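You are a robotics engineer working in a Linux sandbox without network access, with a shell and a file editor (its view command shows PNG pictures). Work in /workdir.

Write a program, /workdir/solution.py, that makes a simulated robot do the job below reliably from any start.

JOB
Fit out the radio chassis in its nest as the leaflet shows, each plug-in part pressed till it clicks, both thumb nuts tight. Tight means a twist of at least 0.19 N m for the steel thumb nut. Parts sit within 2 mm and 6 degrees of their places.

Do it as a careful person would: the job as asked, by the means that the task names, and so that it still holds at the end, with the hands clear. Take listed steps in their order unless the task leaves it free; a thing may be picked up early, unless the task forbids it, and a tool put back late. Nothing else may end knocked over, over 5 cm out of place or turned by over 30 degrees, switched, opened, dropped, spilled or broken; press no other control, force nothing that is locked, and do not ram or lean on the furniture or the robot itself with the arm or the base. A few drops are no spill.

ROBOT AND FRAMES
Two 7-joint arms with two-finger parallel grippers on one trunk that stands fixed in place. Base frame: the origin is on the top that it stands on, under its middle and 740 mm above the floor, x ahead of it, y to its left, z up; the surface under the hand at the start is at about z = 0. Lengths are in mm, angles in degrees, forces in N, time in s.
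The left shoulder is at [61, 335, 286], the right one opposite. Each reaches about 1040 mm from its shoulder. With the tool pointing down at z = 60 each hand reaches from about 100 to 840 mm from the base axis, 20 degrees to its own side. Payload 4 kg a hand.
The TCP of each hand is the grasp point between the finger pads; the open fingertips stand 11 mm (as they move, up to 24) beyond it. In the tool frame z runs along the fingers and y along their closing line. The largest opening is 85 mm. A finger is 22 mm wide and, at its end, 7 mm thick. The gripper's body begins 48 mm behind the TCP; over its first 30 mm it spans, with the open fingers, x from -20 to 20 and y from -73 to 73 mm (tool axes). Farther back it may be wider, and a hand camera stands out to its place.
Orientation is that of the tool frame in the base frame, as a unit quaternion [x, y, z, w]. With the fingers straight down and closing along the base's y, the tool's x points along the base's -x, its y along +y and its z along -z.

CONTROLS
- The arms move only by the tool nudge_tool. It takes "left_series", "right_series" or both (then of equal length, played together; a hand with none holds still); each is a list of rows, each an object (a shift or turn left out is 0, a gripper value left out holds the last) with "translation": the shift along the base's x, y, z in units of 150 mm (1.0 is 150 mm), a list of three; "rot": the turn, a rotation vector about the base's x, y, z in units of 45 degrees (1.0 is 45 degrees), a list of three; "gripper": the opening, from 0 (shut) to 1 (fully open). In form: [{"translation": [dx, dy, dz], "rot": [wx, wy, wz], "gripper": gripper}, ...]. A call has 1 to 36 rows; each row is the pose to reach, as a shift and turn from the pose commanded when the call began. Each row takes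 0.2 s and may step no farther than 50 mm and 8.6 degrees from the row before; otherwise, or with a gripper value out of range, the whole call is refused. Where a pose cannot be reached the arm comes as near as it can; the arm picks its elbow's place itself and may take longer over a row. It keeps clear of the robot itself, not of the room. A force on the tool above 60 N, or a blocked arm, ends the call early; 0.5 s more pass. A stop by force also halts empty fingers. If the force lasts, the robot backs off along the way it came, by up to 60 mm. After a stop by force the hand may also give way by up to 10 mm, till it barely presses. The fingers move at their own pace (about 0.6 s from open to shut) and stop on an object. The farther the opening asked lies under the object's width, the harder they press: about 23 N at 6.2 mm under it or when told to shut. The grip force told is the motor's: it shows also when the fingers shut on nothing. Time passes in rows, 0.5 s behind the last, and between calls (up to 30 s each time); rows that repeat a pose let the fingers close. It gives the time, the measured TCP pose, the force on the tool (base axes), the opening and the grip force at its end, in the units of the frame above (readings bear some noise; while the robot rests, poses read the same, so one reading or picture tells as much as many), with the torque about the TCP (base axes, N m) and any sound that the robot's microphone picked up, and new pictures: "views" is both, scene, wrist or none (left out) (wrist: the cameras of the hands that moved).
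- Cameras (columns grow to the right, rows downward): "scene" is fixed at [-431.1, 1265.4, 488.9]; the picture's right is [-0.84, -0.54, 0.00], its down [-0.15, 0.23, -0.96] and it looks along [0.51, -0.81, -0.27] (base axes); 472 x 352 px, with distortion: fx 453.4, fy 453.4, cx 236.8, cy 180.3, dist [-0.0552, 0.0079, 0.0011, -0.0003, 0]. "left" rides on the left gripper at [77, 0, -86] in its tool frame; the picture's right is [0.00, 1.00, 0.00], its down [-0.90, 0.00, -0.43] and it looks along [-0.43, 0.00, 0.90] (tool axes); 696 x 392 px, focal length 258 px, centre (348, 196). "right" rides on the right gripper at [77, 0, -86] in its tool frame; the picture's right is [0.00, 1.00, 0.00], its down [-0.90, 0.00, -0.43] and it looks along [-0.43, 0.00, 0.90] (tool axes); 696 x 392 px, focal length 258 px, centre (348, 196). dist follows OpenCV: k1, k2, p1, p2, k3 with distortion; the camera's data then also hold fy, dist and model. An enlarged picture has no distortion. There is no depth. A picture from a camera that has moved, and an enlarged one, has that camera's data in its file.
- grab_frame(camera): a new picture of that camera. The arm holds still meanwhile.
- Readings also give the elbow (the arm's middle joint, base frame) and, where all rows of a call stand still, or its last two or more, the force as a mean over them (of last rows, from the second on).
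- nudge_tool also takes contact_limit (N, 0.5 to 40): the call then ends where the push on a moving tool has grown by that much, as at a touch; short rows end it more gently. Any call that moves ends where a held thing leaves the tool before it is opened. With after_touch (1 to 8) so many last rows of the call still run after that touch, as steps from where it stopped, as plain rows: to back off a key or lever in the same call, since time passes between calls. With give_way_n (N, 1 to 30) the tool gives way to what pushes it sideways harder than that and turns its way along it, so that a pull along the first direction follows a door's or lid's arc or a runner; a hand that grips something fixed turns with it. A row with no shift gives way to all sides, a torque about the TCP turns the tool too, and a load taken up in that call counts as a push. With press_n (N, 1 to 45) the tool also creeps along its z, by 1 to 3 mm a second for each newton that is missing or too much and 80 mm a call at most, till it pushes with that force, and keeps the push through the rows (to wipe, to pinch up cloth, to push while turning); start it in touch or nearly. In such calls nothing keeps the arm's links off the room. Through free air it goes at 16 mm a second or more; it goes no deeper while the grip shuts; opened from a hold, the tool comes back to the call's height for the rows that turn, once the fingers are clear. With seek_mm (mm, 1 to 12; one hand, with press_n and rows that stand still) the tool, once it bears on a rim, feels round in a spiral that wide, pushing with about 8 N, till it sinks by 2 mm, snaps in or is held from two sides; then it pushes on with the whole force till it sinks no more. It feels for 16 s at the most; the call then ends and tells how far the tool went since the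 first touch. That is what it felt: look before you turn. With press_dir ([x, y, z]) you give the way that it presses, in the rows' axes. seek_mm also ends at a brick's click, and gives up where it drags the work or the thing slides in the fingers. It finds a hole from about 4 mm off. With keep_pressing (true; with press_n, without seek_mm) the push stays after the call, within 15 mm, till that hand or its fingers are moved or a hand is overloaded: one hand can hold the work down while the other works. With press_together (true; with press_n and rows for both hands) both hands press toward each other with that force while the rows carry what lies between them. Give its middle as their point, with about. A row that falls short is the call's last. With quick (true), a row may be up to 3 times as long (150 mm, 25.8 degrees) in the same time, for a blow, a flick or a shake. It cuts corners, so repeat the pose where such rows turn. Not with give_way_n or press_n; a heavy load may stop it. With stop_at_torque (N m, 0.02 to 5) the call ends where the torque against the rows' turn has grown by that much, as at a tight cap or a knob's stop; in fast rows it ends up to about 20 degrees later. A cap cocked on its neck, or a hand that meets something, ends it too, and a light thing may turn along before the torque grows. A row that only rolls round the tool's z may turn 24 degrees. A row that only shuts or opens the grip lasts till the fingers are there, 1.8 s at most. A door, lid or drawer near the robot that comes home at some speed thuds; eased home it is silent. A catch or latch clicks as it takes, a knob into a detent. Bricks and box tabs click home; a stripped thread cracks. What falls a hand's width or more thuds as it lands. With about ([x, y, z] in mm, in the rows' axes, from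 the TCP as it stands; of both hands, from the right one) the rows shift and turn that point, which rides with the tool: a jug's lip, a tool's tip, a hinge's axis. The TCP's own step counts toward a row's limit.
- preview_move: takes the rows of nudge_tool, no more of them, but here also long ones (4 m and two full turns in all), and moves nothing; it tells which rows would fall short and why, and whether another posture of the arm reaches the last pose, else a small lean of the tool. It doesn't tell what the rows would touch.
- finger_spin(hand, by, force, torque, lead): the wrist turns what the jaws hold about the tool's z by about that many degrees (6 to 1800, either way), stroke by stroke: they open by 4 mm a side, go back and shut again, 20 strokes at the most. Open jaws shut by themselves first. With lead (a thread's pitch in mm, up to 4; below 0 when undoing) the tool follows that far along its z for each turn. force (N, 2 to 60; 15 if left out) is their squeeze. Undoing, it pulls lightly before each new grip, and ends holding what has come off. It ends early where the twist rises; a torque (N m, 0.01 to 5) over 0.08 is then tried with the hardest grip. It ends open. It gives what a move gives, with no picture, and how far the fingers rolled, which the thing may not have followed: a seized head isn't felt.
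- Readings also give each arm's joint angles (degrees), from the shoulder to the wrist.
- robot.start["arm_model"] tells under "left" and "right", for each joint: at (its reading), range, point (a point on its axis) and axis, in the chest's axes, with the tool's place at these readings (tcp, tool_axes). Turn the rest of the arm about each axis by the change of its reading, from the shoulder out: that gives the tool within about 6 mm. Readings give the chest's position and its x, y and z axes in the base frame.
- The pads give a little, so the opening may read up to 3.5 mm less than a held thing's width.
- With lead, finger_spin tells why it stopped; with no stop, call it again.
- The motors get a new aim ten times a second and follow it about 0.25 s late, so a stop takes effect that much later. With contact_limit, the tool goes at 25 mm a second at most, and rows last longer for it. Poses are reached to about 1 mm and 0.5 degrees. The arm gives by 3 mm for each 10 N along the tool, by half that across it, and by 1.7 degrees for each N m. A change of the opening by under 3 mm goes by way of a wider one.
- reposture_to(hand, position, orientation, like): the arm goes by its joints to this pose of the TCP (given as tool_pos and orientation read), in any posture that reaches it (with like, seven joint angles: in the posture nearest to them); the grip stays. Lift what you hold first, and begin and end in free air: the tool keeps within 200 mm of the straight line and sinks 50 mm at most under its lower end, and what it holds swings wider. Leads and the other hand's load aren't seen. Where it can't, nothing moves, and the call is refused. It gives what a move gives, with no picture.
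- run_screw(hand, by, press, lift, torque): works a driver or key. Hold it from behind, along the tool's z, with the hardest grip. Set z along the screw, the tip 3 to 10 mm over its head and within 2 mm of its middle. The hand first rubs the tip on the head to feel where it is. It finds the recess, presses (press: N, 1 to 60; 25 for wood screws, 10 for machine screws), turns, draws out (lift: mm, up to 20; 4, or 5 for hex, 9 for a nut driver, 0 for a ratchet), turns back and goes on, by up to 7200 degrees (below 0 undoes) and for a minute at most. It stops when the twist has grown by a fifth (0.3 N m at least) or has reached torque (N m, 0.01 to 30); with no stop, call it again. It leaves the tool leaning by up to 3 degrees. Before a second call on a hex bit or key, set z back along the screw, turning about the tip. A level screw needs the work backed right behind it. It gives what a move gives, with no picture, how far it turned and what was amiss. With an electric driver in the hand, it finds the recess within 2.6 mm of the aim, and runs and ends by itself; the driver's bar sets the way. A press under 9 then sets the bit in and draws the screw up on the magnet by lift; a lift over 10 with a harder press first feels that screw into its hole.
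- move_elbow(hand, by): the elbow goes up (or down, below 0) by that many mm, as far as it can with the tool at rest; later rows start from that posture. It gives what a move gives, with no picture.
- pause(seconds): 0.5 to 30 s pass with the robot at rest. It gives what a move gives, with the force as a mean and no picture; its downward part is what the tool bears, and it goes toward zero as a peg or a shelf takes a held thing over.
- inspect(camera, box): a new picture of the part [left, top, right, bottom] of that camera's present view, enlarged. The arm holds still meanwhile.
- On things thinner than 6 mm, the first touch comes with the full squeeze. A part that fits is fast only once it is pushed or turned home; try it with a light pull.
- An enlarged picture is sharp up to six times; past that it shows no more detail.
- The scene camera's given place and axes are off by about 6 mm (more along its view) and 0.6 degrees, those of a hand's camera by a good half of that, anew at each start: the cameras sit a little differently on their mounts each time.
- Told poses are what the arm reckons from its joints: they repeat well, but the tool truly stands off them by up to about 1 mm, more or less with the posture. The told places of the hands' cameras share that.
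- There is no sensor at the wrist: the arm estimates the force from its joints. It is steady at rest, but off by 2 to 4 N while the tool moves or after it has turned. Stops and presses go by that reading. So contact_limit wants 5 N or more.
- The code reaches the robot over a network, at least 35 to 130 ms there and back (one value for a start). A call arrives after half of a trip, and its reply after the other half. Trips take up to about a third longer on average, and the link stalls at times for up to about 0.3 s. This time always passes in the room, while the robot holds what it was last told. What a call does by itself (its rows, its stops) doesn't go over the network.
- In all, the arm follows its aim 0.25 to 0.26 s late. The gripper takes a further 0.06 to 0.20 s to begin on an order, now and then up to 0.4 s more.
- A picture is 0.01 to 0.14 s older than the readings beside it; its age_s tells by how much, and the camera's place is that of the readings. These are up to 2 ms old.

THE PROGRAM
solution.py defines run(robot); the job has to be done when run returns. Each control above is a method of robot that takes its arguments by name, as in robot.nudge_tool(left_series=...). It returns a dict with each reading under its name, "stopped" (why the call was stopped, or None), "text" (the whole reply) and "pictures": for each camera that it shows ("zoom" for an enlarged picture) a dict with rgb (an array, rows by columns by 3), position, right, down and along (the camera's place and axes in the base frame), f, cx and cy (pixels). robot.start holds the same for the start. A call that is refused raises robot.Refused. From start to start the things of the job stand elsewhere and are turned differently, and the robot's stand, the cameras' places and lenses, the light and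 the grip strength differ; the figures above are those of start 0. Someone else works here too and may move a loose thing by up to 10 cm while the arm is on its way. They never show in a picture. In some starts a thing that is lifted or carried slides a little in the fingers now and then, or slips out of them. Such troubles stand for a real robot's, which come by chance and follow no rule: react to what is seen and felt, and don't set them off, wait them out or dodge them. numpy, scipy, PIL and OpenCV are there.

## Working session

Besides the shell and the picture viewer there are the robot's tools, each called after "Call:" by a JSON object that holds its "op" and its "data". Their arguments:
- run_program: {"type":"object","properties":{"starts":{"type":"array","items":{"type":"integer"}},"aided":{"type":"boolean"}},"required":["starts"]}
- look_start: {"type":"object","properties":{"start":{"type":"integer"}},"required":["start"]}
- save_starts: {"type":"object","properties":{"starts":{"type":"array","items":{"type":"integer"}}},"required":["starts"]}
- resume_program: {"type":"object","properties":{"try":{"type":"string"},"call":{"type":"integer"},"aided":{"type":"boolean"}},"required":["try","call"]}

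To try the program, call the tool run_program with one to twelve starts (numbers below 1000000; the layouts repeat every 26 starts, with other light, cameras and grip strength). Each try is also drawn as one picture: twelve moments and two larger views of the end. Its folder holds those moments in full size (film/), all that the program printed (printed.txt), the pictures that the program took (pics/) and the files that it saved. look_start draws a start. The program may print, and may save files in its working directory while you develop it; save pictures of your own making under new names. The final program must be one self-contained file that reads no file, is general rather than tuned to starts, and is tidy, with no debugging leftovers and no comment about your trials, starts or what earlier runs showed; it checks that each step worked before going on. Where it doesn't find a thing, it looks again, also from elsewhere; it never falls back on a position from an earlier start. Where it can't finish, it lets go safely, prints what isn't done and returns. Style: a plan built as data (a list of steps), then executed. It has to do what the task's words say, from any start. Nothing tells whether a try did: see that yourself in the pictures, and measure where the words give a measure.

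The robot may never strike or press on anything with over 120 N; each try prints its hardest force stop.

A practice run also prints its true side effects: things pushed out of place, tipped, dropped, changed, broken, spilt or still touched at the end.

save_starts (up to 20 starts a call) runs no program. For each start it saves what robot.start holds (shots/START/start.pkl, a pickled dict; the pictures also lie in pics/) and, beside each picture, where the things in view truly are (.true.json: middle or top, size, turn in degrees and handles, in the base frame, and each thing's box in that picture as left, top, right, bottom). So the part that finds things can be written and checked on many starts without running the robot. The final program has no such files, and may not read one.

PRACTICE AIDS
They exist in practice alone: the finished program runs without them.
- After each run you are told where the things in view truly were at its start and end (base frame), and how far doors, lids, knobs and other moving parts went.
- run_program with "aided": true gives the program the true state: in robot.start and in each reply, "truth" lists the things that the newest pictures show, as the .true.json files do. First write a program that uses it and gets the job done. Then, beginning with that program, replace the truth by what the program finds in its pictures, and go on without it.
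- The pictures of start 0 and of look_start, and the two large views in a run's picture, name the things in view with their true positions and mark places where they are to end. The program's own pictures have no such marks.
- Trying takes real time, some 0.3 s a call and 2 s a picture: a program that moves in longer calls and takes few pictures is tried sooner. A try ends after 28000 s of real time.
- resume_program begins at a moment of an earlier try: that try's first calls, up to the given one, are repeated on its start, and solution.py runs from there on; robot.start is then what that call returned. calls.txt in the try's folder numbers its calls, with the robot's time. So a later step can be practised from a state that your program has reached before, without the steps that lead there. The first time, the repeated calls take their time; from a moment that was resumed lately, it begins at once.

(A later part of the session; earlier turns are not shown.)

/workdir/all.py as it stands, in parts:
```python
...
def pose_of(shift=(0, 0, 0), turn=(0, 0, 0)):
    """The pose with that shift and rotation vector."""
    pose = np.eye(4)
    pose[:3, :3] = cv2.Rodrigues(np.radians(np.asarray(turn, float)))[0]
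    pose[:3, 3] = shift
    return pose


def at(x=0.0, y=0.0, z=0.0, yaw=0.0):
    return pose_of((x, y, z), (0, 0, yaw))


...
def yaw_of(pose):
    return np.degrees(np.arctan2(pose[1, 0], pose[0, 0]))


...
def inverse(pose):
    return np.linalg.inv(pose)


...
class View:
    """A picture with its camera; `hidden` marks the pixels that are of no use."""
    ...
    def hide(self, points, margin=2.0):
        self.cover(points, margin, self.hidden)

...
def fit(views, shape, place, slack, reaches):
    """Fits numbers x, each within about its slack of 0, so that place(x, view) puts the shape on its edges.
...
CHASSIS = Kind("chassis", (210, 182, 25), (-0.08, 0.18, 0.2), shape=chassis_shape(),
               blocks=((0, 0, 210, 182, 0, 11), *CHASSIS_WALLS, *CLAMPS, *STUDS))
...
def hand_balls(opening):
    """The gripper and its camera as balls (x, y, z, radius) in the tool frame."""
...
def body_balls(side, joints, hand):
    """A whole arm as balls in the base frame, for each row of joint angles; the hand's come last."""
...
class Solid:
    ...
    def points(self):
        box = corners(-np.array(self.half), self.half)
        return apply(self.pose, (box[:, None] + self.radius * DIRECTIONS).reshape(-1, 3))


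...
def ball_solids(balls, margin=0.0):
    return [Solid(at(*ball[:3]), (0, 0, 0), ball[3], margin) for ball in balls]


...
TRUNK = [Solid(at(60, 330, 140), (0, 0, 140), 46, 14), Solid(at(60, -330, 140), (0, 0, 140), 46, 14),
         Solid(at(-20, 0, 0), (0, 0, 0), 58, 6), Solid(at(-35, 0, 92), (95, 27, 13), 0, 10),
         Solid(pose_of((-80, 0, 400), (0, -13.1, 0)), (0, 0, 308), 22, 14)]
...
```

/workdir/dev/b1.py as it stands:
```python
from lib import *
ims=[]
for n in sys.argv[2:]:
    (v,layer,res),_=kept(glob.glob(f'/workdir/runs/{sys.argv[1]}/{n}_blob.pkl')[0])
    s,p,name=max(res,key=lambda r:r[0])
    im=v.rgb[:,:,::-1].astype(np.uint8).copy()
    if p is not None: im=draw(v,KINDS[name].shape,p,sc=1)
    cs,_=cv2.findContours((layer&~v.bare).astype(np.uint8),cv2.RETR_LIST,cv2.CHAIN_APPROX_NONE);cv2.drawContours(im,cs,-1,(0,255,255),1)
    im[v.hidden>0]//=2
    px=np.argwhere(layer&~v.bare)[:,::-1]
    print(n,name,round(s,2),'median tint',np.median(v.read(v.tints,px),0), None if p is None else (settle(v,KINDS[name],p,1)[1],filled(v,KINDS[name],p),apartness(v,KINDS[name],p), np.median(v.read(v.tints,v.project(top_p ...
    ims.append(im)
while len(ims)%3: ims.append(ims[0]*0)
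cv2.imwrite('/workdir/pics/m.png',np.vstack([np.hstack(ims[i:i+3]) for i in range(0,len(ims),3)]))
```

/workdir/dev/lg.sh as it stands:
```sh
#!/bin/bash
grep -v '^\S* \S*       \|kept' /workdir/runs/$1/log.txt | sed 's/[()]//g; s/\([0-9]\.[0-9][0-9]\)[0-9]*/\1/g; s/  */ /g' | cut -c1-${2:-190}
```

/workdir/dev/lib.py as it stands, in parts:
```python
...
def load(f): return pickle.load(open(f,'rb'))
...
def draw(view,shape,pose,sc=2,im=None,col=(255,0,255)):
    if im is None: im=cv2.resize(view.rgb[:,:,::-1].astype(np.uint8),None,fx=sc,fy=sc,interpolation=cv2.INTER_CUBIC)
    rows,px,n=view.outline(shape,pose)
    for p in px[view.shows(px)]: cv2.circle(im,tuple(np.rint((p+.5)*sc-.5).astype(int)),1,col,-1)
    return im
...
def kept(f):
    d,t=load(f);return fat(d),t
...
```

```bash
cd /workdir/dev && grep -h "calibrate\|chassis \[" ../runs/024*/log.txt | sed 's/np.float[0-9]*//g' | cut -c1-150; ./lg.sh 024_start21 | grep identify | head -30;  ./lg.sh 024_start16 | grep "identify.*nut"; grep -A1 "170.37\|244.28\|410.46\|224.36\|63.71\|246.53 183" ../runs/024_start25/log.txt | grep kept
```

```text
[48 #16] calibrate [ 4.47  1.38 -0.01 -1.23 -2.71  3.19  0.23  0.46  0.34] 0.8766977549402902
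[48 #16] chassis [192.05   9.47   0.  ] -89.90941701492224 [(-0.3618095), (3.845894)]
[78 #29] calibrate [-2.56 -0.42  0.37 -0.82 -2.62  1.14 -0.28  0.29 -0.25] 0.8610363259566662
[78 #29] chassis [191.62  12.03   0.  ] -89.53567026187179 [(3.9352121), (-0.32101417)]
[32 #16] calibrate [-1.06 -3.6  -0.28 -1.96  1.88  2.37  0.03 -0.21  0.23] 0.8837898226358062
[32 #16] chassis [291.71 160.31   0.  ] -90.36549233928427 [(-0.37583232), (4.2000847)]
[73 #29] calibrate [ 1.41  0.71  0.04  1.24  0.73 -1.8   0.13 -0.26  0.29] 0.8408943606768502
[73 #29] chassis [292.41 158.9    0.  ] -90.32985039516474 [(3.689129), (-0.3729627)]
[33 #16] calibrate [-0.66 -0.9   0.12 -0.03  1.   -2.54 -0.17  0.01 -0.14] 0.87537048426429
[33 #16] chassis [ 233.9  -244.78    0.  ] -44.51039307143029 [(-0.3605609), (3.9754899)]
[74 #29] calibrate [ 1.2  -0.16 -0.06  0.02 -1.88  0.5  -0.37 -0.09 -0.27] 0.871411813088196
[74 #29] chassis [ 234.64 -245.73    0.  ] -44.56872207385029 [(3.7706413), (-0.37102985)]
[34 #16] calibrate [-0.83  4.24  0.03  2.12 -1.    4.63  0.5  -0.15 -0.05] 0.898145057962742
[34 #16] chassis [291.45 159.01   0.  ] -90.00857346860815 [(-0.3697524), (3.9621983)]
[74 #29] calibrate [-1.24  0.37  0.02 -2.93  0.34  1.27  0.09  0.23 -0.11] 0.8607343575206755
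[74 #29] chassis [291.82 160.25   0.  ] -89.98360564849199 [(3.9835408), (-0.39452958)]
[46 #16] calibrate [ 0.03  1.8  -0.12 -2.14 -2.24  5.04  0.01  0.01  0.12] 0.8735814319934502
[46 #16] chassis [ 305.38 -175.41    0.  ] -45.23939092740683 [(-0.3757825), (3.8882306)]
[83 #29] calibrate [-0.   -1.57 -0.14  0.83  1.    2.6  -0.11 -0.35  0.21] 0.8643504066892587
[83 #29] chassis [ 304.26 -176.51    0.  ] -45.38418161001849 [(3.9316058), (-0.3590212)]
[32 #16] calibrate [ 1.34 -2.   -0.25 -2.45  1.12  7.05  0.    0.1   0.29] 0.8797918674305174
[32 #16] chassis [292.84 160.4    0.  ] -90.4685372086282 [(-0.33147192), (4.1210876)]
[73 #29] calibrate [-0.07 -1.45  0.58  2.01 -2.43  3.36 -0.26 -0.39  0.11] 0.8651130337759873
[73 #29] chassis [291.39 160.48   0.  ] -89.8870258185597 [(4.0316405), (-0.34385562)]
[47 #16] calibrate [ 0.16 -0.31 -0.22  3.52 -1.08 -8.66 -0.68  0.13  0.19] 0.870432472434565
[47 #16] chassis [192.28  60.65   0.  ] -90.01997760673684 [(-0.36758637), (3.846638)]
[83 #30] calibrate [ 1.09  0.54  0.4  -0.37 -0.88  2.39  0.15  0.12 -0.37] 0.8587489637489679
[83 #30] chassis [192.83  59.56   0.  ] -89.6163216018643 [(3.9412086), (-0.3693905)]
[47 #16] calibrate [-3.75  2.06 -0.11 -2.35  1.92 -0.18  0.06 -0.21  0.02] 0.5400068164949774
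[47 #16] chassis [193.26 -39.15   0.  ] -89.73142205747351 [(-0.37046456), (3.398562)]
[78 #30] calibrate [ 1.78 -1.01 -0.28 -0.25  1.89 -9.13 -0.03 -0.24 -0.08] 0.8542501930556927
[78 #30] chassis [192.26 -40.93   0.  ] -90.0147792238568 [(3.7210631), (-0.380692)]
[50 #17] calibrate [-2.27  2.   -0.11  0.62  1.54  1.34  0.15  0.14 -0.12] 0.8607701846775231
[50 #17] chassis [241.63 109.61   0.  ] -89.96413769692207 [(-0.33118892), (3.815456)]
[80 #30] calibrate [-0.97  1.71  0.35 -0.63 -3.52  1.02 -0.05  0.09 -0.15] 0.8478511083544543
[80 #30] chassis [243.33 110.58   0.  ] -89.6187609738603 [(3.8502276), (-0.35606575)]
[37 #17] calibrate [ 1.05 -0.51 -0.19 -1.88  2.08 -5.14  0.01 -0.06  0.15] 0.8536719826122752
[37 #17] chassis [291.57 159.27   0.  ] -90.16965420945857 [(-0.3617947), (3.6919377)]
[77 #30] calibrate [-0.23  1.09  0.57  3.8  -2.58  1.09 -0.21 -0.03 -0.29] 0.8494096104467135
[77 #30] chassis [292.66 159.49   0.  ] -89.59923467530774 [(3.952269), (-0.3620937)]
[39 #17] calibrate [-1.   -2.52  0.11 -4.89 -0.26 -2.69 -0.3   0.32  0.02] 0.8401398003797861
[39 #17] chassis [291.06 161.02   0.  ] -89.82735222691868 [(-0.378129), (3.5065815)]
[79 #30] calibrate [ 1.5   1.4  -0.57 -1.18  0.61  1.47 -0.16  0.23 -0.06] 0.8369884264958584
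[79 #30] chassis [292.46 159.53   0.  ] -90.39527512272541 [(3.9111922), (-0.39074492)]
[50 #17] calibrate [-2.7  -0.27  0.07  1.78  0.07  7.55  0.11 -0.3  -0.28] 0.8500784387790629
[50 #17] chassis [ 192.7  -140.95    0.  ] -89.86817477315773 [(-0.38179803), (3.728145)]
[82 #31] calibrate [ 0.17 -0.07  0.15 -1.94  6.39  1.65 -0.03  0.18 -0.24] 0.8995678826507195
[82 #31] chassis [ 192.63 -141.13    0.  ] -89.72209201337785 [(4.1208124), (-0.385643)]
[8 #4] identify [180.8 64.02 10. ] ['chassis', 0.5]
[87 #34] identify [187.92 281.69 10. ] ['grey speaker connector', 0.19, 'silver tuner', 0.64, 'white spacer', 0.29, 'hold-down bridge', 0.14]
[87 #35] identify [ 311.87 -153.98 10. ] ['grey speaker connector', 0.22, 'white spacer', 0.07, 'hold-down bridge', 0.89, 'steel thumb nut', 0.13]
[87 #36] identify [ 192.84 -357.01 10. ] ['grey speaker connector', 0.22, 'white spacer', 0.09, 'steel thumb nut', 0.11]
[87 #37] identify [47.31 0.79 10. ] []
[87 #38] identify [ 71.88 -71.68 10. ] ['brown power connector', 0.06, 'grey speaker connector', 0.27, 'black heat sink', 0.35, 'white spacer', 0.1, 'steel thumb nut', 0.09]
[87 #39] identify [186.74 234.25 10. ] ['steel thumb nut', 0.1]
[87 #40] identify [291.5 202.28 10. ] ['yellow phone connector', 0.59, 'gold shield can', 0.09]
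[87 #41] identify [ 402.51 -191.34 10. ] ['brown power connector', 0.07, 'gold shield can', 0.69, 'orange relay', 0.07]
[87 #42] identify [ 199.27 -114.45 10. ] ['grey speaker connector', 0.15, 'white spacer', 0.26, 'steel thumb nut', 0.1]
[87 #43] identify [332.29 86.25 10. ] ['brown power connector', 0.59, 'orange relay', 0.22]
[87 #44] identify [ 118.35 -204.98 10. ] ['grey speaker connector', 0.06, 'blue wireless module', 0.93]
[87 #45] identify [ 271.47 -463.75 10. ] ['grey speaker connector', 0.13, 'white spacer', 0.08, 'steel thumb nut', 0.65]
[87 #46] identify [ 225.14 -234.91 10. ] ['orange relay', 0.94]
[87 #47] identify [ 260.91 -127.59 10. ] ['orange relay', 0.79]
[87 #48] identify [341.31 197.64 10. ] ['grey speaker connector', 0.3, 'white spacer', 0.96, 'steel thumb nut', 0.06]
[87 #49] identify [ 182.81 -280.54 10. ] ['red blade fuse', 0.93]
[87 #50] identify [ 192.89 -171.3 10. ] ['green blade fuse', 0.86]
[103 #54] identify [362.63 370.34 10. ] ['green main board', 0.9]
[103 #55] identify [191.57 326.66 10. ] ['grey speaker connector', 0.17, 'white spacer', 0.12, 'steel thumb nut', 0.07]
[103 #56] identify [191.27 232.66 10. ] []
[103 #57] identify [326.18 548.11 10. ] ['grey speaker connector', 0.73, 'white spacer', 0.27, 'steel thumb nut', 0.07]
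[103 #58] identify [272.33 485.84 10. ] ['white spacer', 0.97, 'steel thumb nut', 0.05]
[120 #64] identify [ 74.84 -68.97 10. ] ['black heat sink', 0.49]
[120 #65] identify [191.4 235.79 10. ] []
[120 #66] identify [ 211.3 -115.06 10. ] ['steel thumb nut', 0.07]
[120 #67] identify [ 61.18 -153.94 10. ] ['steel thumb nut', 0.75]
[87 #34] identify [ 345.35 -527.73 10. ] ['grey speaker connector', 0.25, 'silver tuner', 0.36, 'white spacer', 0.13, 'hold-down bridge', 0.9, 'steel thumb nut', 0.11]
[87 #35] identify [111.8 14.29 10. ] ['grey speaker connector', 0.05, 'silver tuner', 0.19, 'white spacer', 0.07, 'steel thumb nut', 0.07]
[87 #39] identify [ 54.21 142.58 10. ] ['grey speaker connector', 0.64, 'silver tuner', 0.15, 'white spacer', 0.14, 'steel thumb nut', 0.11]
[87 #43] identify [ 398.42 -429.91 10. ] ['silver tuner', 0.06, 'white spacer', 0.13, 'steel thumb nut', 0.75]
[107 #50] identify [ 600.8 -473.16 10. ] ['silver tuner', 0.25, 'white spacer', 0.12, 'steel thumb nut', 0.11]
[107 #51] identify [ 597.09 -293.71 10. ] ['silver tuner', 0.73, 'white spacer', 0.27, 'steel thumb nut', 0.1]
[107 #54] identify [ 692.14 -297.24 10. ] ['white spacer', 0.11, 'steel thumb nut', 0.65]
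[82 #34]    kept 002_blob
[82 #35]    kept 003_blob
[82 #38]    kept 006_blob
[82 #41]    kept 009_blob
[82 #42]    kept 010_blob
[82 #43]    kept 011_blob
```

```bash
cd /workdir/dev && python3 b1.py 024_start25 002 009 006 010 011 004 && cp ../pics/m.png ../pics/m1.png; python3 b1.py 024_start21 001 002 006 010 007 011; ls ../runs/024_start25/pics | head -30
```

```text
002 green main board 0.54 median tint [-0.57 -0.22 -0.71] (np.float64(0.8633206283377117), np.float64(0.6419753086419753), np.float64(0.6836336615270295), array([-0.69, -0.22, -0.82], dtype=float32))
009 grey speaker connector 0.46 median tint [-0.1   0.2   0.27] (np.float64(0.6561082863804424), np.float64(0.974025974025974), np.float64(0.9704136608528902), array([-0.1 ,  0.2 ,  0.31], dtype=float32))
006 black heat sink 0.52 median tint [-0.04  0.14 -1.32] (np.float64(0.5279163191627043), np.float64(0.9506172839506173), np.float64(1.0), array([-0.06,  0.19, -1.46], dtype=float32))
010 blue wireless module 0.36 median tint [-0.21  0.54 -0.32] (np.float64(0.6929548966386638), np.float64(1.0), np.float64(1.0), array([-0.31,  0.64, -0.04], dtype=float32))
011 steel thumb nut 0.56 median tint [-0.08  0.18  0.16] (np.float64(0.6907600715881413), np.float64(0.8717948717948718), np.float64(1.0), array([-0.08,  0.17,  0.16], dtype=float32))
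004 silver tuner 0.4 median tint [-0.06  0.12  0.29] (np.float64(0.917063240384568), np.float64(1.0), np.float64(0.7224210868857793), array([-0.06,  0.12,  0.14], dtype=float32))
001 chassis 0.5 median tint [-0.09  0.2   0.28] (np.float64(0.49779608007376214), np.float64(1.0), np.float64(1.0), array([-0.1 ,  0.2 ,  0.27], dtype=float32))
002 silver tuner 0.64 median tint [-0.06  0.13  0.43] (np.float64(0.7374684078831113), np.float64(1.0), np.float64(0.8028938028938029), array([-0.06,  0.13,  0.41], dtype=float32))
006 black heat sink 0.35 median tint [-0.07  0.18 -0.93] (np.float64(0.6310768731294782), np.float64(0.475), np.float64(1.0), array([-0.08,  0.18, -0.53], dtype=float32))
010 white spacer 0.26 median tint [-0.09  0.19  0.39] (np.float64(0.3054299309469684), np.float64(1.0), np.float64(0.7842822774659182), array([-0.09,  0.19,  0.43], dtype=float32))
007 steel thumb nut 0.1 median tint [-0.06  0.13  0.47] (np.float64(0.1684820038864689), np.float64(0.4444444444444444), np.float64(0.8483551751805296), array([-0.01,  0.03, -0.07], dtype=float32))
011 brown power connector 0.59 median tint [ 0.28 -0.19 -0.86] (np.float64(0.6667869864202374), np.float64(0.7777777777777778), np.float64(1.0), array([ 0.3 , -0.19, -0.96], dtype=float32))
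000_left.json
000_left.png
000_right.json
000_right.png
000_scene.json
000_scene.png
004_left.json
004_left.png
005_zoom.json
005_zoom.png
009_zoom.json
009_zoom.png
013_zoom.json
013_zoom.png
017_zoom.json
017_zoom.png
021_zoom.json
021_zoom.png
028_zoom.json
028_zoom.png
032_zoom.json
032_zoom.png
036_zoom.json
036_zoom.png
040_zoom.json
040_zoom.png
044_right.json
044_right.png
045_zoom.json
045_zoom.png
```

View /workdir/pics/m1.png

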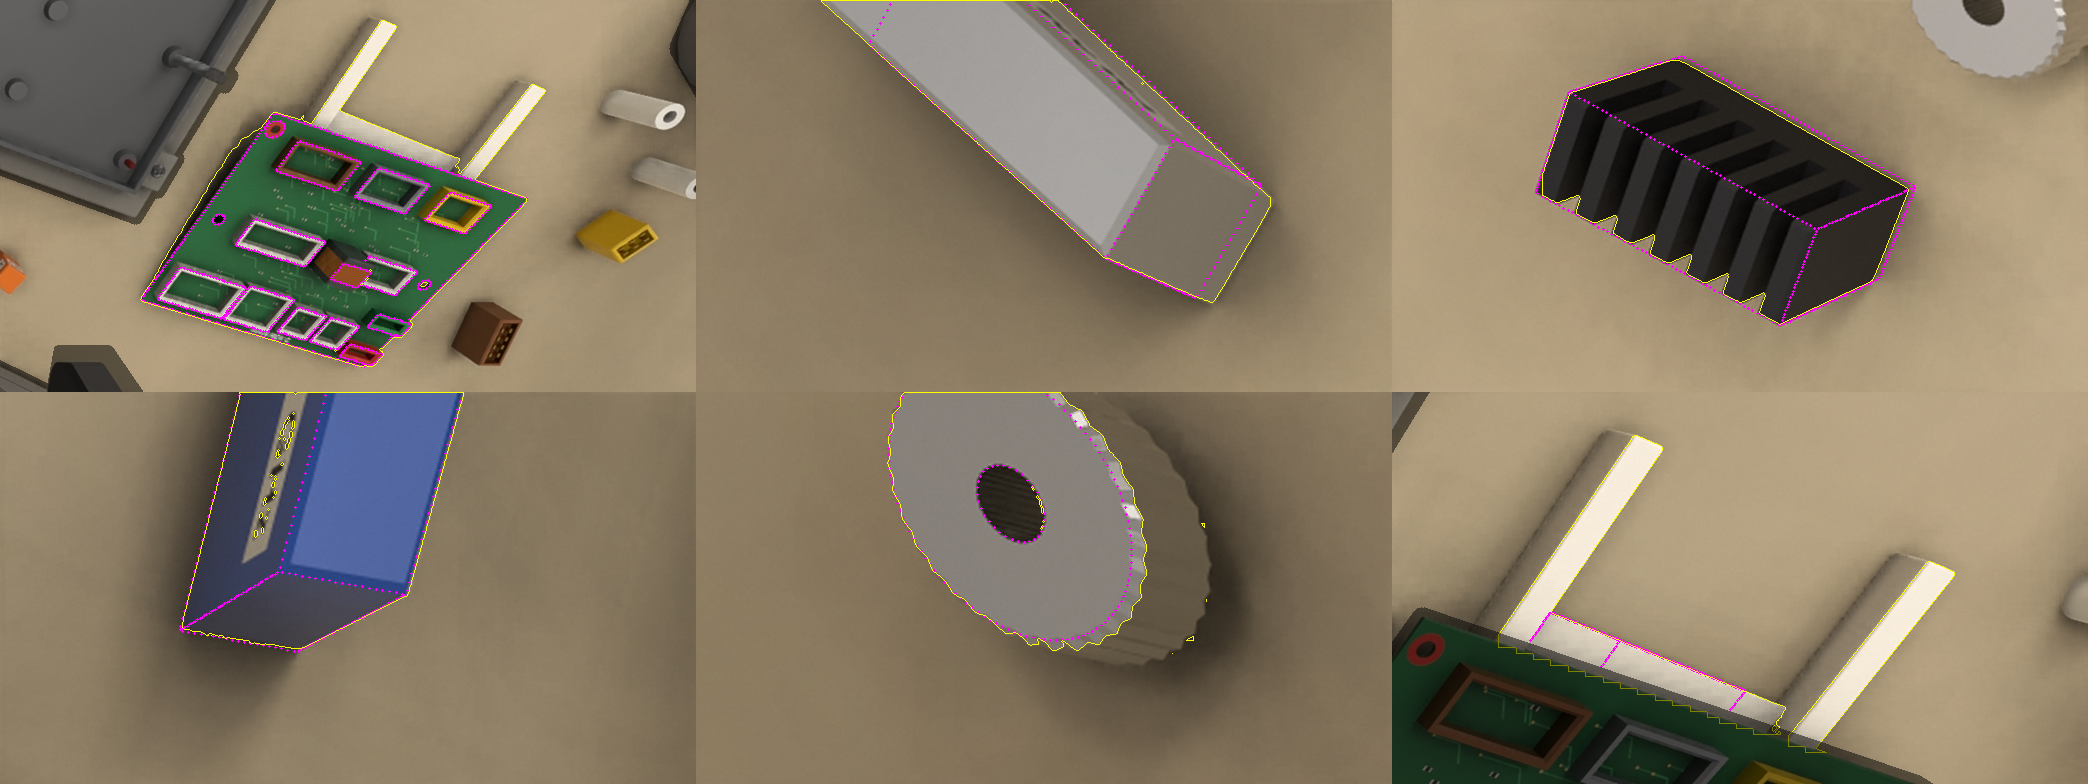

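View /workdir/pics/m.png

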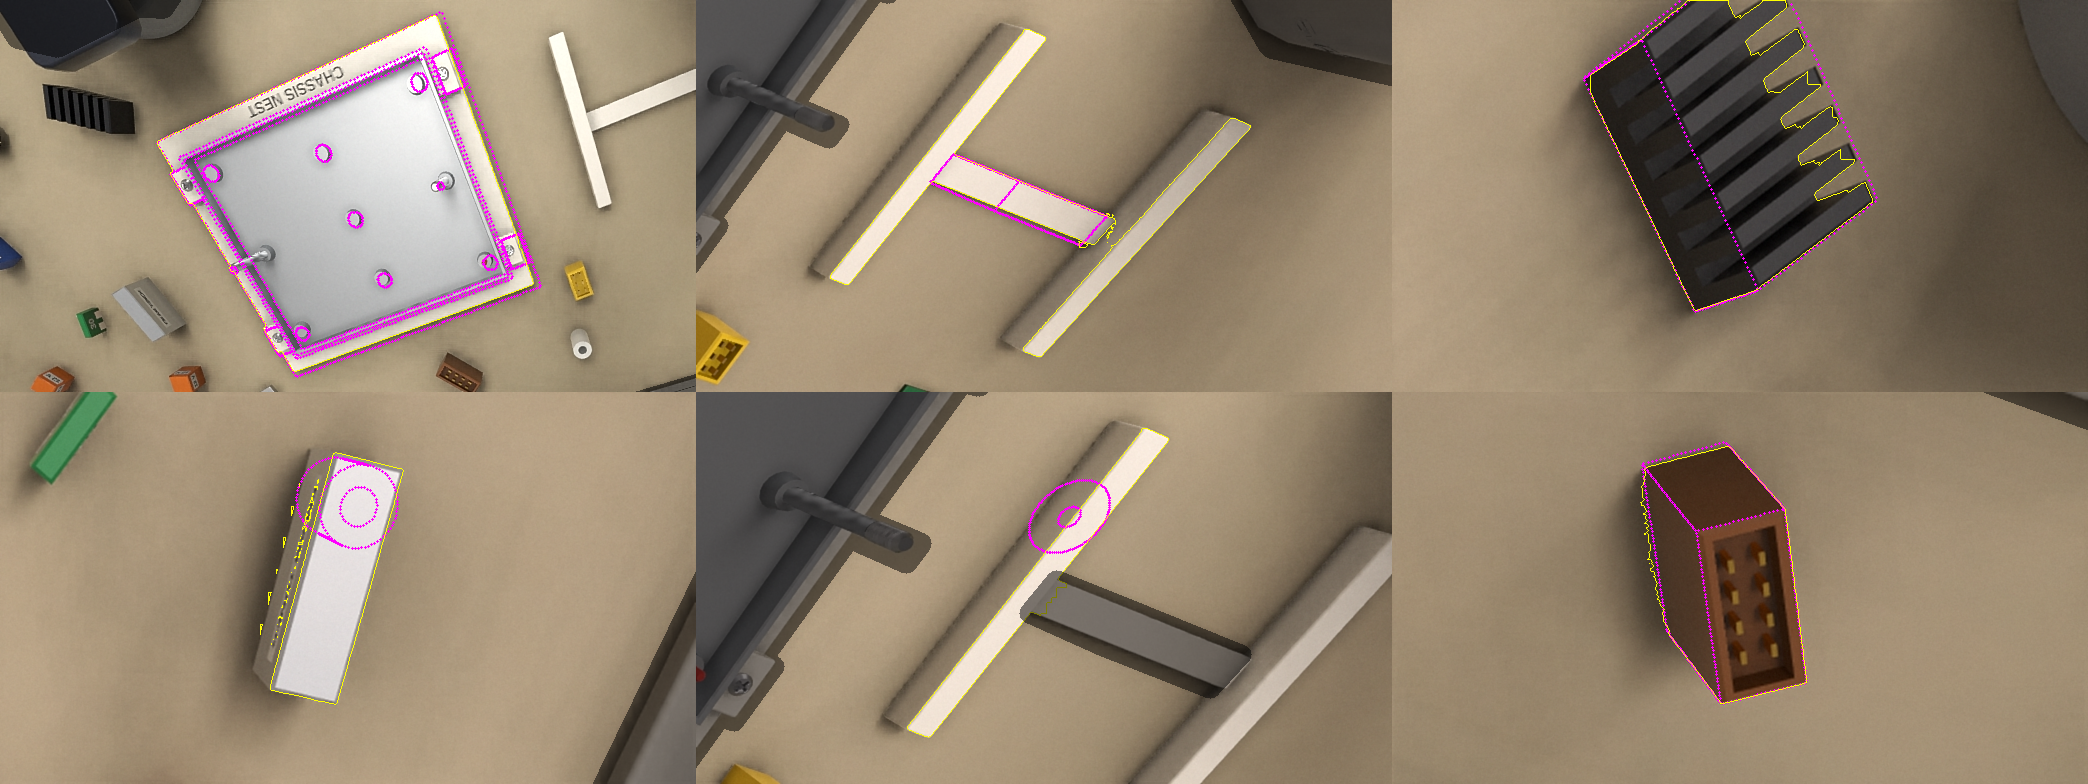

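```bash
cd /workdir/dev && cat > c1.py <<'EOF'
from lib import *
d='/workdir/runs/'+sys.argv[1]+'/pics/'
def pic(n):
    j=json.load(open(d+n+'.json'));j['rgb']=cv2.imread(d+n+'.png')[:,:,::-1];return j
print({k:v for k,v in pic('009_zoom').items() if k!='rgb'})
views=[View(pic(n+'_zoom')) for n in sys.argv[2:]]
x=np.array([-2.35,1.92,-0.18,0.06,-0.21,0.02]);P=at(193.26,-39.15,0,-89.73)
ims=[]
for v in views:
    v.pose=v.told@pose_of(x[:3],x[3:]);ims.append(draw(v,CHASSIS.shape,P,sc=1.5))
cv2.imwrite('/workdir/pics/m.png',np.vstack([np.hstack(ims[:2]),np.hstack(ims[2:])]))
EOF
python3 c1.py 024_start25 009 013 017 021; head -30 ../runs/024_start25/log.txt | cut -c1-200
```

```text
{'position': [223.5, 25.8, 255.9], 'right': [0.9102, -0.4142, -0.0014], 'down': [-0.3727, -0.8206, 0.4333], 'along': [-0.1806, -0.3939, -0.9012], 'f': 371.0, 'cx': 370.9, 'cy': 282.2, 'age_s': 0.119}
[7 #1]       l repos [ 60  10   0  90   0  81 160] -> [249.8, 1.3, 339.8] w 85.2 F [-1.4, -0.1, 2.3] [ 55  10  -5  90   1  80 159] 
[8 #4] identify [188.11 -25.26  10.  ] [('chassis', (0.81))]
[8 #4]    kept 001_blob
[8 #4] scan [] [252.49 -29.99] [503.46 -14.28]
[26 #5]       l repos [  71   21    0  108    0   51 -136] -> [191.5, -44.5, 170.3] w 85.2 F [1.9, -1.4, -2.6] [  71   21    1  108   -1   51 -135] 
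[32 #8]       l repos [ 71  20   0 110   0  50 -46] -> [186.1, -31.6, 170.2] w 85.2 F [1.7, -0.9, -3.9] [ 70  20  -1 110   0  50 -46] 
[39 #11]       l repos [ 69  20   0 110   0  50  46] -> [199.3, -26.8, 170.3] w 85.2 F [1.2, 0.0, -2.9] [ 69  20   0 110   0  50  46] 
[46 #14]       l repos [ 69  21   0 108   0  51 136] -> [205.0, -39.5, 169.8] w 85.2 F [-1.8, 1.9, 1.0] [ 67  21  -1 108   1  51 135] 
[47 #16] calibrate [-3.75  2.06 -0.11 -2.35  1.92 -0.18  0.06 -0.21  0.02] 0.5400068164949774
[47 #16] chassis [193.26 -39.15   0.  ] -89.73142205747351 [(-0.37046456), (3.398562)]
[51 #17]       l repos [ 15  24   0  59   0  97 135] -> [523.8, 206.5, 400.1] w 85.2 F [0.5, 0.1, -0.4] [ 16  23   2  60  -1  97 136] 
[54 #18]       l repos [-15  24   0  59   0  97 100] -> [524.1, 454.1, 399.6] w 85.2 F [1.8, -0.2, -3.7] [-15  24   1  59   0  97 100] 
[57 #19]       r repos [  67   13    0  120    0   47 -136] -> [189.1, -30.0, 169.9] w 85.2 F [-1.6, 1.4, 1.2] [  64   14   -3  120    1   47 -138] 
[63 #22]       r repos [ 67  12   0 122   0  46 -46] -> [183.6, -42.2, 170.3] w 85.2 F [-2.8, 2.7, 0.5] [ 65  12  -2 122   1  46 -47] 
[70 #25]       r repos [ 64  12   0 122   0  46  46] -> [196.4, -47.9, 170.4] w 85.2 F [-2.5, 1.5, 0.8] [ 64  12   0 122   0  46  46] 
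[77 #28]       r repos [ 64  13   0 120   0  47 136] -> [202.4, -35.4, 170.2] w 85.2 F [0.6, 0.9, -1.3] [ 60  14  -4 120   1  47 135] 
[78 #30] calibrate [ 1.78 -1.01 -0.28 -0.25  1.89 -9.13 -0.03 -0.24 -0.08] 0.8542501930556927
[78 #30] chassis [192.26 -40.93   0.  ] -90.0147792238568 [(3.7210631), (-0.380692)]
[81 #31]       r repos [ 40  -7   0 107   0  80 160] -> [258.8, -162.4, 340.6] w 85.2 F [1.6, 1.8, -0.5] [ 39  -7   0 106   0  80 160] 
[82 #34] identify [246.53 183.13  10.  ] [('green main board', (0.54)), ('brown power connector', (0.05)), ('silver tuner', (0.25)), ('black heat sink', (0.05)), ('hold-down bridge', (0.1))]
[82 #34]    kept 002_blob
[82 #35] identify [ 244.28 -190.4    10.  ] [('grey speaker connector', (0.49)), ('silver tuner', (0.47)), ('white spacer', (0.18)), ('hold-down bridge', (0.97)), ('steel thumb nut', (0.08))]
[82 #35]    kept 003_blob
[82 #36] identify [170.2  179.18  10.  ] [('grey speaker connector', (0.35)), ('silver tuner', (0.4)), ('white spacer', (0.14))]
[82 #36]    kept 004_blob
[82 #37] identify [ 205.64 -454.71   10.  ] [('grey speaker connector', (0.25)), ('silver tuner', (0.19)), ('white spacer', (0.09)), ('steel thumb nut', (0.08))]
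[82 #37]    kept 005_blob
[82 #38] identify [ 410.46 -459.83   10.  ] [('brown power connector', (0.08)), ('grey speaker connector', (0.17)), ('black heat sink', (0.52))]
[82 #38]    kept 006_blob
[82 #39] identify [45.91  6.04 10.  ] []
```

View /workdir/pics/m.png

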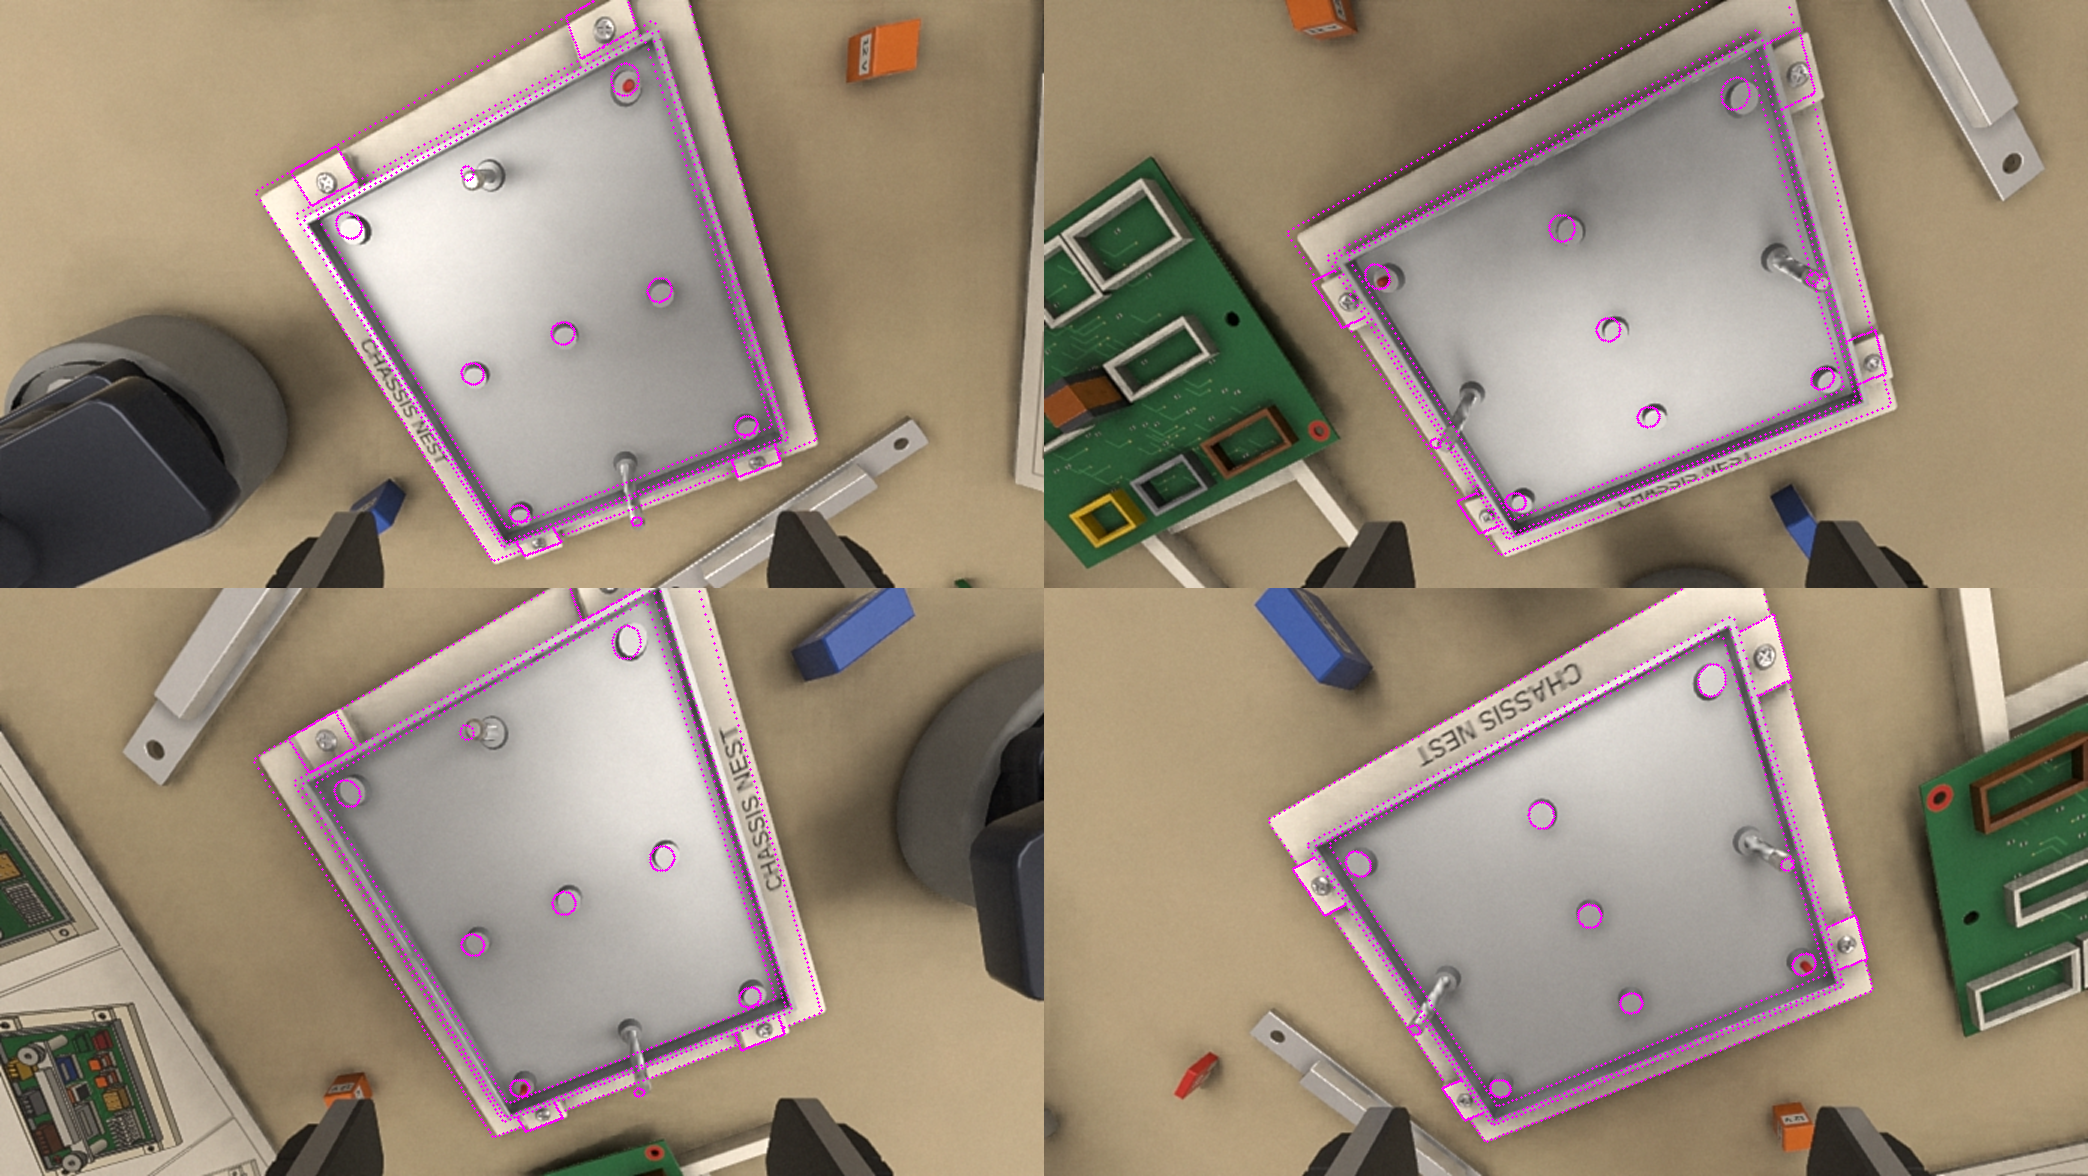

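```bash
cd /workdir/dev && cat > c2.py <<'EOF'
from lib import *
d='/workdir/runs/024_start25/pics/'
def pic(n):
    j=json.load(open(d+n+'.json'));j['rgb']=cv2.imread(d+n+'.png')[:,:,::-1];return j
views=[View(pic(n+'_zoom')) for n in ('009','013','017','021')]
P=at(193.26,-39.15,0,-89.73)@at(3.75,-2.06,0,.11)
for z in (0,-6,6,-12,12):
  for R in ((8,6,4,3,2,1.5,1,.6,.4),(16,12,8,8,6,4,3,2,1.5,1,.6,.4)):
    def place(x,view):
        return view.pose @ inverse(view.told @ pose_of(x[3:6]+z*Z, x[6:9])) @ P @ at(x[0], x[1], 0, x[2])
    t=time.time();x,q=fit(views,CHASSIS.shape,place,(10, 10, 3, 4, 4, 6, 0.5, 0.5, 0.5),R);print(z,len(R),x,round(q,2),round(time.time()-t,1))
EOF
python3 c2.py
```

```text
0 9 [-2.52  0.78  0.08 -3.81  1.2  -0.41  0.04 -0.21 -0.2 ] 0.86 0.4
0 12 [-2.52  0.78  0.07 -3.81  1.2  -0.41  0.04 -0.21 -0.2 ] 0.86 0.7
-6 9 [-2.52  0.78  0.07 -3.81  1.2   5.59  0.04 -0.21 -0.2 ] 0.86 0.4
-6 12 [-2.52  0.78  0.07 -3.81  1.2   5.59  0.04 -0.21 -0.2 ] 0.86 0.6
6 9 [-2.52  0.78  0.08 -3.82  1.2  -6.41  0.04 -0.21 -0.2 ] 0.86 0.4
6 12 [-2.52  0.78  0.08 -3.81  1.2  -6.41  0.04 -0.21 -0.2 ] 0.86 0.7
-12 9 [-2.52  0.78  0.07 -3.81  1.2  11.59  0.04 -0.21 -0.19] 0.86 0.4
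-12 12 [-2.52  0.78  0.07 -3.81  1.2  11.59  0.04 -0.21 -0.19] 0.86 0.7
12 9 [-2.56  0.75 -0.09 -2.02  1.08 -6.45  0.06 -0.05  0.  ] 0.46 0.4
12 12 [ -2.52   0.78   0.08  -3.82   1.2  -12.41   0.04  -0.21  -0.2 ] 0.86 0.6
```

```bash
cd /workdir/dev && cat > c3.py <<'EOF'
from lib import *
d='/workdir/runs/024_start25/pics/'
def pic(n):
    j=json.load(open(d+n+'.json'));j['rgb']=cv2.imread(d+n+'.png')[:,:,::-1];return j
views=[View(pic(n+'_zoom')) for n in ('009','013','017','021')]
st=load('/workdir/shots/25/start.pkl');r=load('/workdir/runs/024_start25/room.pkl')
P=at(193.26,-39.15,0,-89.73)@at(3.75,-2.06,0,.11)
(v,layer,res),_=kept('/workdir/runs/024_start25/001_blob.pkl');print(res[0][1][:3,3],yaw_of(res[0][1]),P[:3,3],yaw_of(P));P=res[0][1]
for v in views:
    for s in ball_solids(body_balls('right',st['right_joint angles'],hand_balls(85))[0]): v.hide(s.points(),8)
    a=v.hidden.mean()
    for s in TRUNK: v.hide(np.maximum(s.points(), [-np.inf, -np.inf, 0]), 5)
    print(a,v.hidden.mean())
for z in (0,-6,6,-12,12):
  for R in ((8,6,4,3,2,1.5,1,.6,.4),(16,12,8,8,6,4,3,2,1.5,1,.6,.4)):
    def place(x,view):
        return view.pose @ inverse(view.told @ pose_of(x[3:6]+z*Z, x[6:9])) @ P @ at(x[0], x[1], 0, x[2])
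    t=time.time();x,q=fit(views,CHASSIS.shape,place,(10, 10, 3, 4, 4, 6, 0.5, 0.5, 0.5),R);print(z,len(R),x,round(q,2),round(time.time()-t,1))
EOF
python3 c3.py
```

```text
[195.3  -35.38   0.  ] 90.38281182362607 [191.22 -42.91   0.  ] -89.62
0.0 0.09624970677926344
0.0 0.001374472202674173
0.0 0.059633767300023455
0.0 0.0
0 9 [-3.75  2.06 -0.11 -2.36  1.93 -0.19  0.07 -0.21  0.02] 0.54 0.3
0 12 [-4.98  3.35  0.07 -3.8   1.19 -0.41  0.04 -0.22 -0.19] 0.86 0.5
-6 9 [-4.98  3.35  0.07 -3.8   1.19  5.59  0.04 -0.22 -0.19] 0.86 0.5
-6 12 [-4.98  3.35  0.07 -3.8   1.19  5.59  0.04 -0.22 -0.19] 0.86 0.6
6 9 [-4.98  3.35  0.07 -3.8   1.2  -6.41  0.04 -0.21 -0.2 ] 0.86 0.4
6 12 [-4.98  3.35  0.07 -3.8   1.19 -6.41  0.04 -0.22 -0.2 ] 0.86 0.5
-12 9 [-3.21  1.73 -0.14 -5.08  0.27  6.66 -0.06  0.51  0.27] 0.41 0.3
-12 12 [-4.98  3.35  0.07 -3.8   1.19 11.59  0.04 -0.22 -0.19] 0.86 0.5
12 9 [-1.77  0.65 -0.04 -3.22  0.36 -4.38  0.17 -0.35 -0.13] 0.43 0.4
12 12 [ -4.98   3.35   0.07  -3.8    1.19 -12.41   0.04  -0.21  -0.2 ] 0.86 0.6
```

```bash
cd /workdir && grep -n "finge\|spun" runs/022_start1/log.txt | cut -c1-520; grep -n "TROUBLE\|FAILED\|REFUSED" runs/023_start4/log.txt | cut -c1-260 | head -60
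```

```text
564:[783 #437]       r finge {'by': 1080, 'force': 15, 'torque': 0.2, 'lead': 1.0} -> [292.6, 232.2, 95.7] w 38.1 F [1.7, 1.7, 0.2] [  82   54   32   67  -28   66 -170]  fingers rolled: 930.0 strokes: 6
565:[783 #438] spun 2.984538516882239 0.7900706980993929 [-0.48 -0.18  3.75] que: [-0.27, 0.12, -0.12] | right_grip_width: 38.1 | right_grip_force: 0.0 | right_joint angles: [82.3, 53.5, 32.3, 67.4, -28.3, 66.1, -170.0] | right_elbow: [112.0, 6.0, 533.0] | chest position: [0.1, 0.0, 285.7] | chest axes: [[1.0, 0.0, 0.0], [0.0, 1.0, 0.0], [0.0, 0.0, 1.0]] | fingers rolled: 930.0 | strokes: 6
568:[855 #440]       r finge {'by': 1080, 'force': 15, 'torque': 0.2, 'lead': 1.0} -> [292.3, 232.2, 96.3] w 37.7 F [0.1, 0.1, -0.6] [  81   53   29   67  -25   66 -162]  fingers rolled: 890.0 strokes: 6
569:[855 #441] spun 0.9726640014432419 0.79055806533138 [-0.68 -0.17  4.43] rque: [0.03, -0.05, 0.17] | right_grip_width: 37.7 | right_grip_force: 0.1 | right_joint angles: [81.4, 53.0, 29.4, 67.1, -25.1, 65.6, -162.4] | right_elbow: [117.0, 3.1, 536.0] | chest position: [0.1, 0.0, 285.7] | chest axes: [[1.0, 0.0, 0.0], [0.0, 1.0, 0.0], [0.0, 0.0, 1.0]] | fingers rolled: 890.0 | strokes: 6
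572:[896 #443]       r finge {'by': 720, 'force': 15, 'torque': 0.22, 'lead': 1.0} -> [292.4, 231.5, 93.6] w 37.7 F [-0.8, -1.3, 1.6] [  74   51   14   67  -12   62 -108] the twist at the wrist rose to the torque asked for fingers rolled: 322.0 strokes: 4 stopped: the twist at the wrist rose to the torque asked for
573:[896 #444] spun 0.29601051243184884 0.7178592482946322 [-0.64 -0.83  1.75] ce: 0.1 | right_joint angles: [74.4, 51.3, 14.5, 67.2, -12.5, 62.5, -107.9] | right_elbow: [153.9, -13.8, 546.9] | chest position: [0.1, 0.0, 285.7] | chest axes: [[1.0, 0.0, 0.0], [0.0, 1.0, 0.0], [0.0, 0.0, 1.0]] | fingers rolled: 322.0 | strokes: 4 | stopped: the twist at the wrist rose to the torque asked for
576:[922 #446]       r finge {'by': 120, 'force': 15, 'torque': 0.3, 'lead': 0.0} -> [292.0, 231.5, 94.6] w 37.7 F [0.0, 0.5, -0.5] [  81   53   28   67  -24   65 -160]  fingers rolled: 120.0 strokes: 3
622:[1060 #484]       r finge {'by': 1080, 'force': 15, 'torque': 0.2, 'lead': 1.0} -> [291.6, 87.4, 95.8] w 37.7 F [3.2, 1.4, -1.6] [  92   45   51   98  -41   58 -175]  fingers rolled: 810.0 strokes: 6
623:[1060 #485] spun 3.781110021746251 0.7843093823684262 [-0.96 -0.34  4.67] ue: [-0.05, 0.15, -0.28] | right_grip_width: 37.7 | right_grip_force: 0.2 | right_joint angles: [91.8, 45.1, 51.3, 98.4, -41.3, 57.6, -175.2] | right_elbow: [57.9, -28.1, 579.0] | chest position: [0.1, 0.0, 285.7] | chest axes: [[1.0, 0.0, 0.0], [0.0, 1.0, 0.0], [0.0, 0.0, 1.0]] | fingers rolled: 810.0 | strokes: 6
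626:[1134 #487]       r finge {'by': 1080, 'force': 15, 'torque': 0.2, 'lead': 1.0} -> [292.4, 87.7, 95.2] w 37.7 F [4.8, 1.1, -2.4] [  90   44   50   99  -41   57 -176]  fingers rolled: 900.0 strokes: 6
627:[1134 #488] spun 1.160455601572231 0.7908953916918766 [-0.15 -0.05  4.09] rque: [0.17, 0.36, 0.17] | right_grip_width: 37.7 | right_grip_force: 0.1 | right_joint angles: [90.5, 44.4, 49.6, 98.7, -40.9, 56.6, -175.5] | right_elbow: [65.0, -32.0, 583.0] | chest position: [0.1, 0.0, 285.7] | chest axes: [[1.0, 0.0, 0.0], [0.0, 1.0, 0.0], [0.0, 0.0, 1.0]] | fingers rolled: 900.0 | strokes: 6
630:[1193 #490]       r finge {'by': 720, 'force': 15, 'torque': 0.22, 'lead': 1.0} -> [292.3, 87.4, 92.5] w 37.7 F [3.5, 2.2, -1.5] [  91   45   50   99  -42   56 -175]  fingers rolled: 720.0 strokes: 5
631:[1193 #491] spun -0.5273579818985823 0.802608305478562 [-0.26 -0.34  1.39] que: [-0.2, 0.04, -0.22] | right_grip_width: 37.7 | right_grip_force: 0.0 | right_joint angles: [91.0, 44.6, 50.1, 99.4, -41.8, 55.8, -175.1] | right_elbow: [61.9, -31.2, 582.0] | chest position: [0.1, 0.0, 285.7] | chest axes: [[1.0, 0.0, 0.0], [0.0, 1.0, 0.0], [0.0, 0.0, 1.0]] | fingers rolled: 720.0 | strokes: 5
634:[1233 #493]       r finge {'by': 720, 'force': 15, 'torque': 0.22, 'lead': 1.0} -> [292.7, 87.5, 93.6] w 37.7 F [0.3, -3.5, 0.1] [ 69  37  13  98 -11  46 -69] the twist at the wrist rose to the torque asked for fingers rolled: 279.0 strokes: 4 stopped: the twist at the wrist rose to the torque asked for
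635:[1233 #494] spun -1.2027016000503252 0.9270832184859806 [ 0.15 -0.25  2.51] rce: 0.1 | right_joint angles: [68.8, 37.0, 12.9, 97.9, -11.4, 46.2, -68.8] | right_elbow: [156.9, -94.9, 621.1] | chest position: [0.1, 0.0, 285.7] | chest axes: [[1.0, 0.0, 0.0], [0.0, 1.0, 0.0], [0.0, 0.0, 1.0]] | fingers rolled: 279.0 | strokes: 4 | stopped: the twist at the wrist rose to the torque asked for
638:[1244 #496]       r finge {'by': 120, 'force': 15, 'torque': 0.3, 'lead': 0.0} -> [291.7, 88.6, 93.0] w 37.7 F [2.8, 1.5, -1.4] [  86   42   41   98  -34   53 -170]  fingers rolled: 120.0 strokes: 2
147:[242 #125] TROUBLE the brown power connector does not click into its socket
211:[334 #173] TROUBLE the hand did not reach its place: None
213:[337 #176] TROUBLE the grey speaker connector is out of reach
214:[339 #178] TROUBLE the grey speaker connector is out of reach
215:[342 #180] TROUBLE the grey speaker connector is out of reach
216:[344 #182] TROUBLE the grey speaker connector is out of reach
217:[346 #184] TROUBLE the grey speaker connector is out of reach
218:[348 #186] TROUBLE the grey speaker connector is out of reach
219:[350 #188] TROUBLE the grey speaker connector is out of reach
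232:[382 #200] TROUBLE the hand did not reach its place: None
262:[427 #224] TROUBLE there is no free way for the arm
286:[459 #242] TROUBLE there is no free way for the arm
314:[494 #263] TROUBLE there is no free way for the arm
325:[515 #273] TROUBLE the green blade fuse left the fingers
337:[537 #283]    REFUSED reposture_to [64.21228943521075, -147.85593124227188, 128.76793511045247] [85.35282484199301, 38.33954617609976, 0.0, 86.98406594744563, -7.280977038832731, 62.519935524985016, -36.54653706582252] it found no way there; nothing moved
338:[537 #283] TROUBLE the robot refused a move: it found no way there; nothing moved
373:[588 #311] TROUBLE there is no free way for the arm
383:[604 #320] TROUBLE the hold-down bridge left the fingers
453:[892 #377] TROUBLE the fingers did not close on the steel thumb nut
460:[899 #383] TROUBLE the steel thumb nut is no longer where it was
580:[1039 #478] TROUBLE not found: steel thumb nut
698:[1168 #571] TROUBLE not found: steel thumb nut
810:[1312 #660] TROUBLE not found: steel thumb nut
932:[1448 #754] TROUBLE not found: steel thumb nut
1051:[1574 #847] TROUBLE not found: steel thumb nut
```

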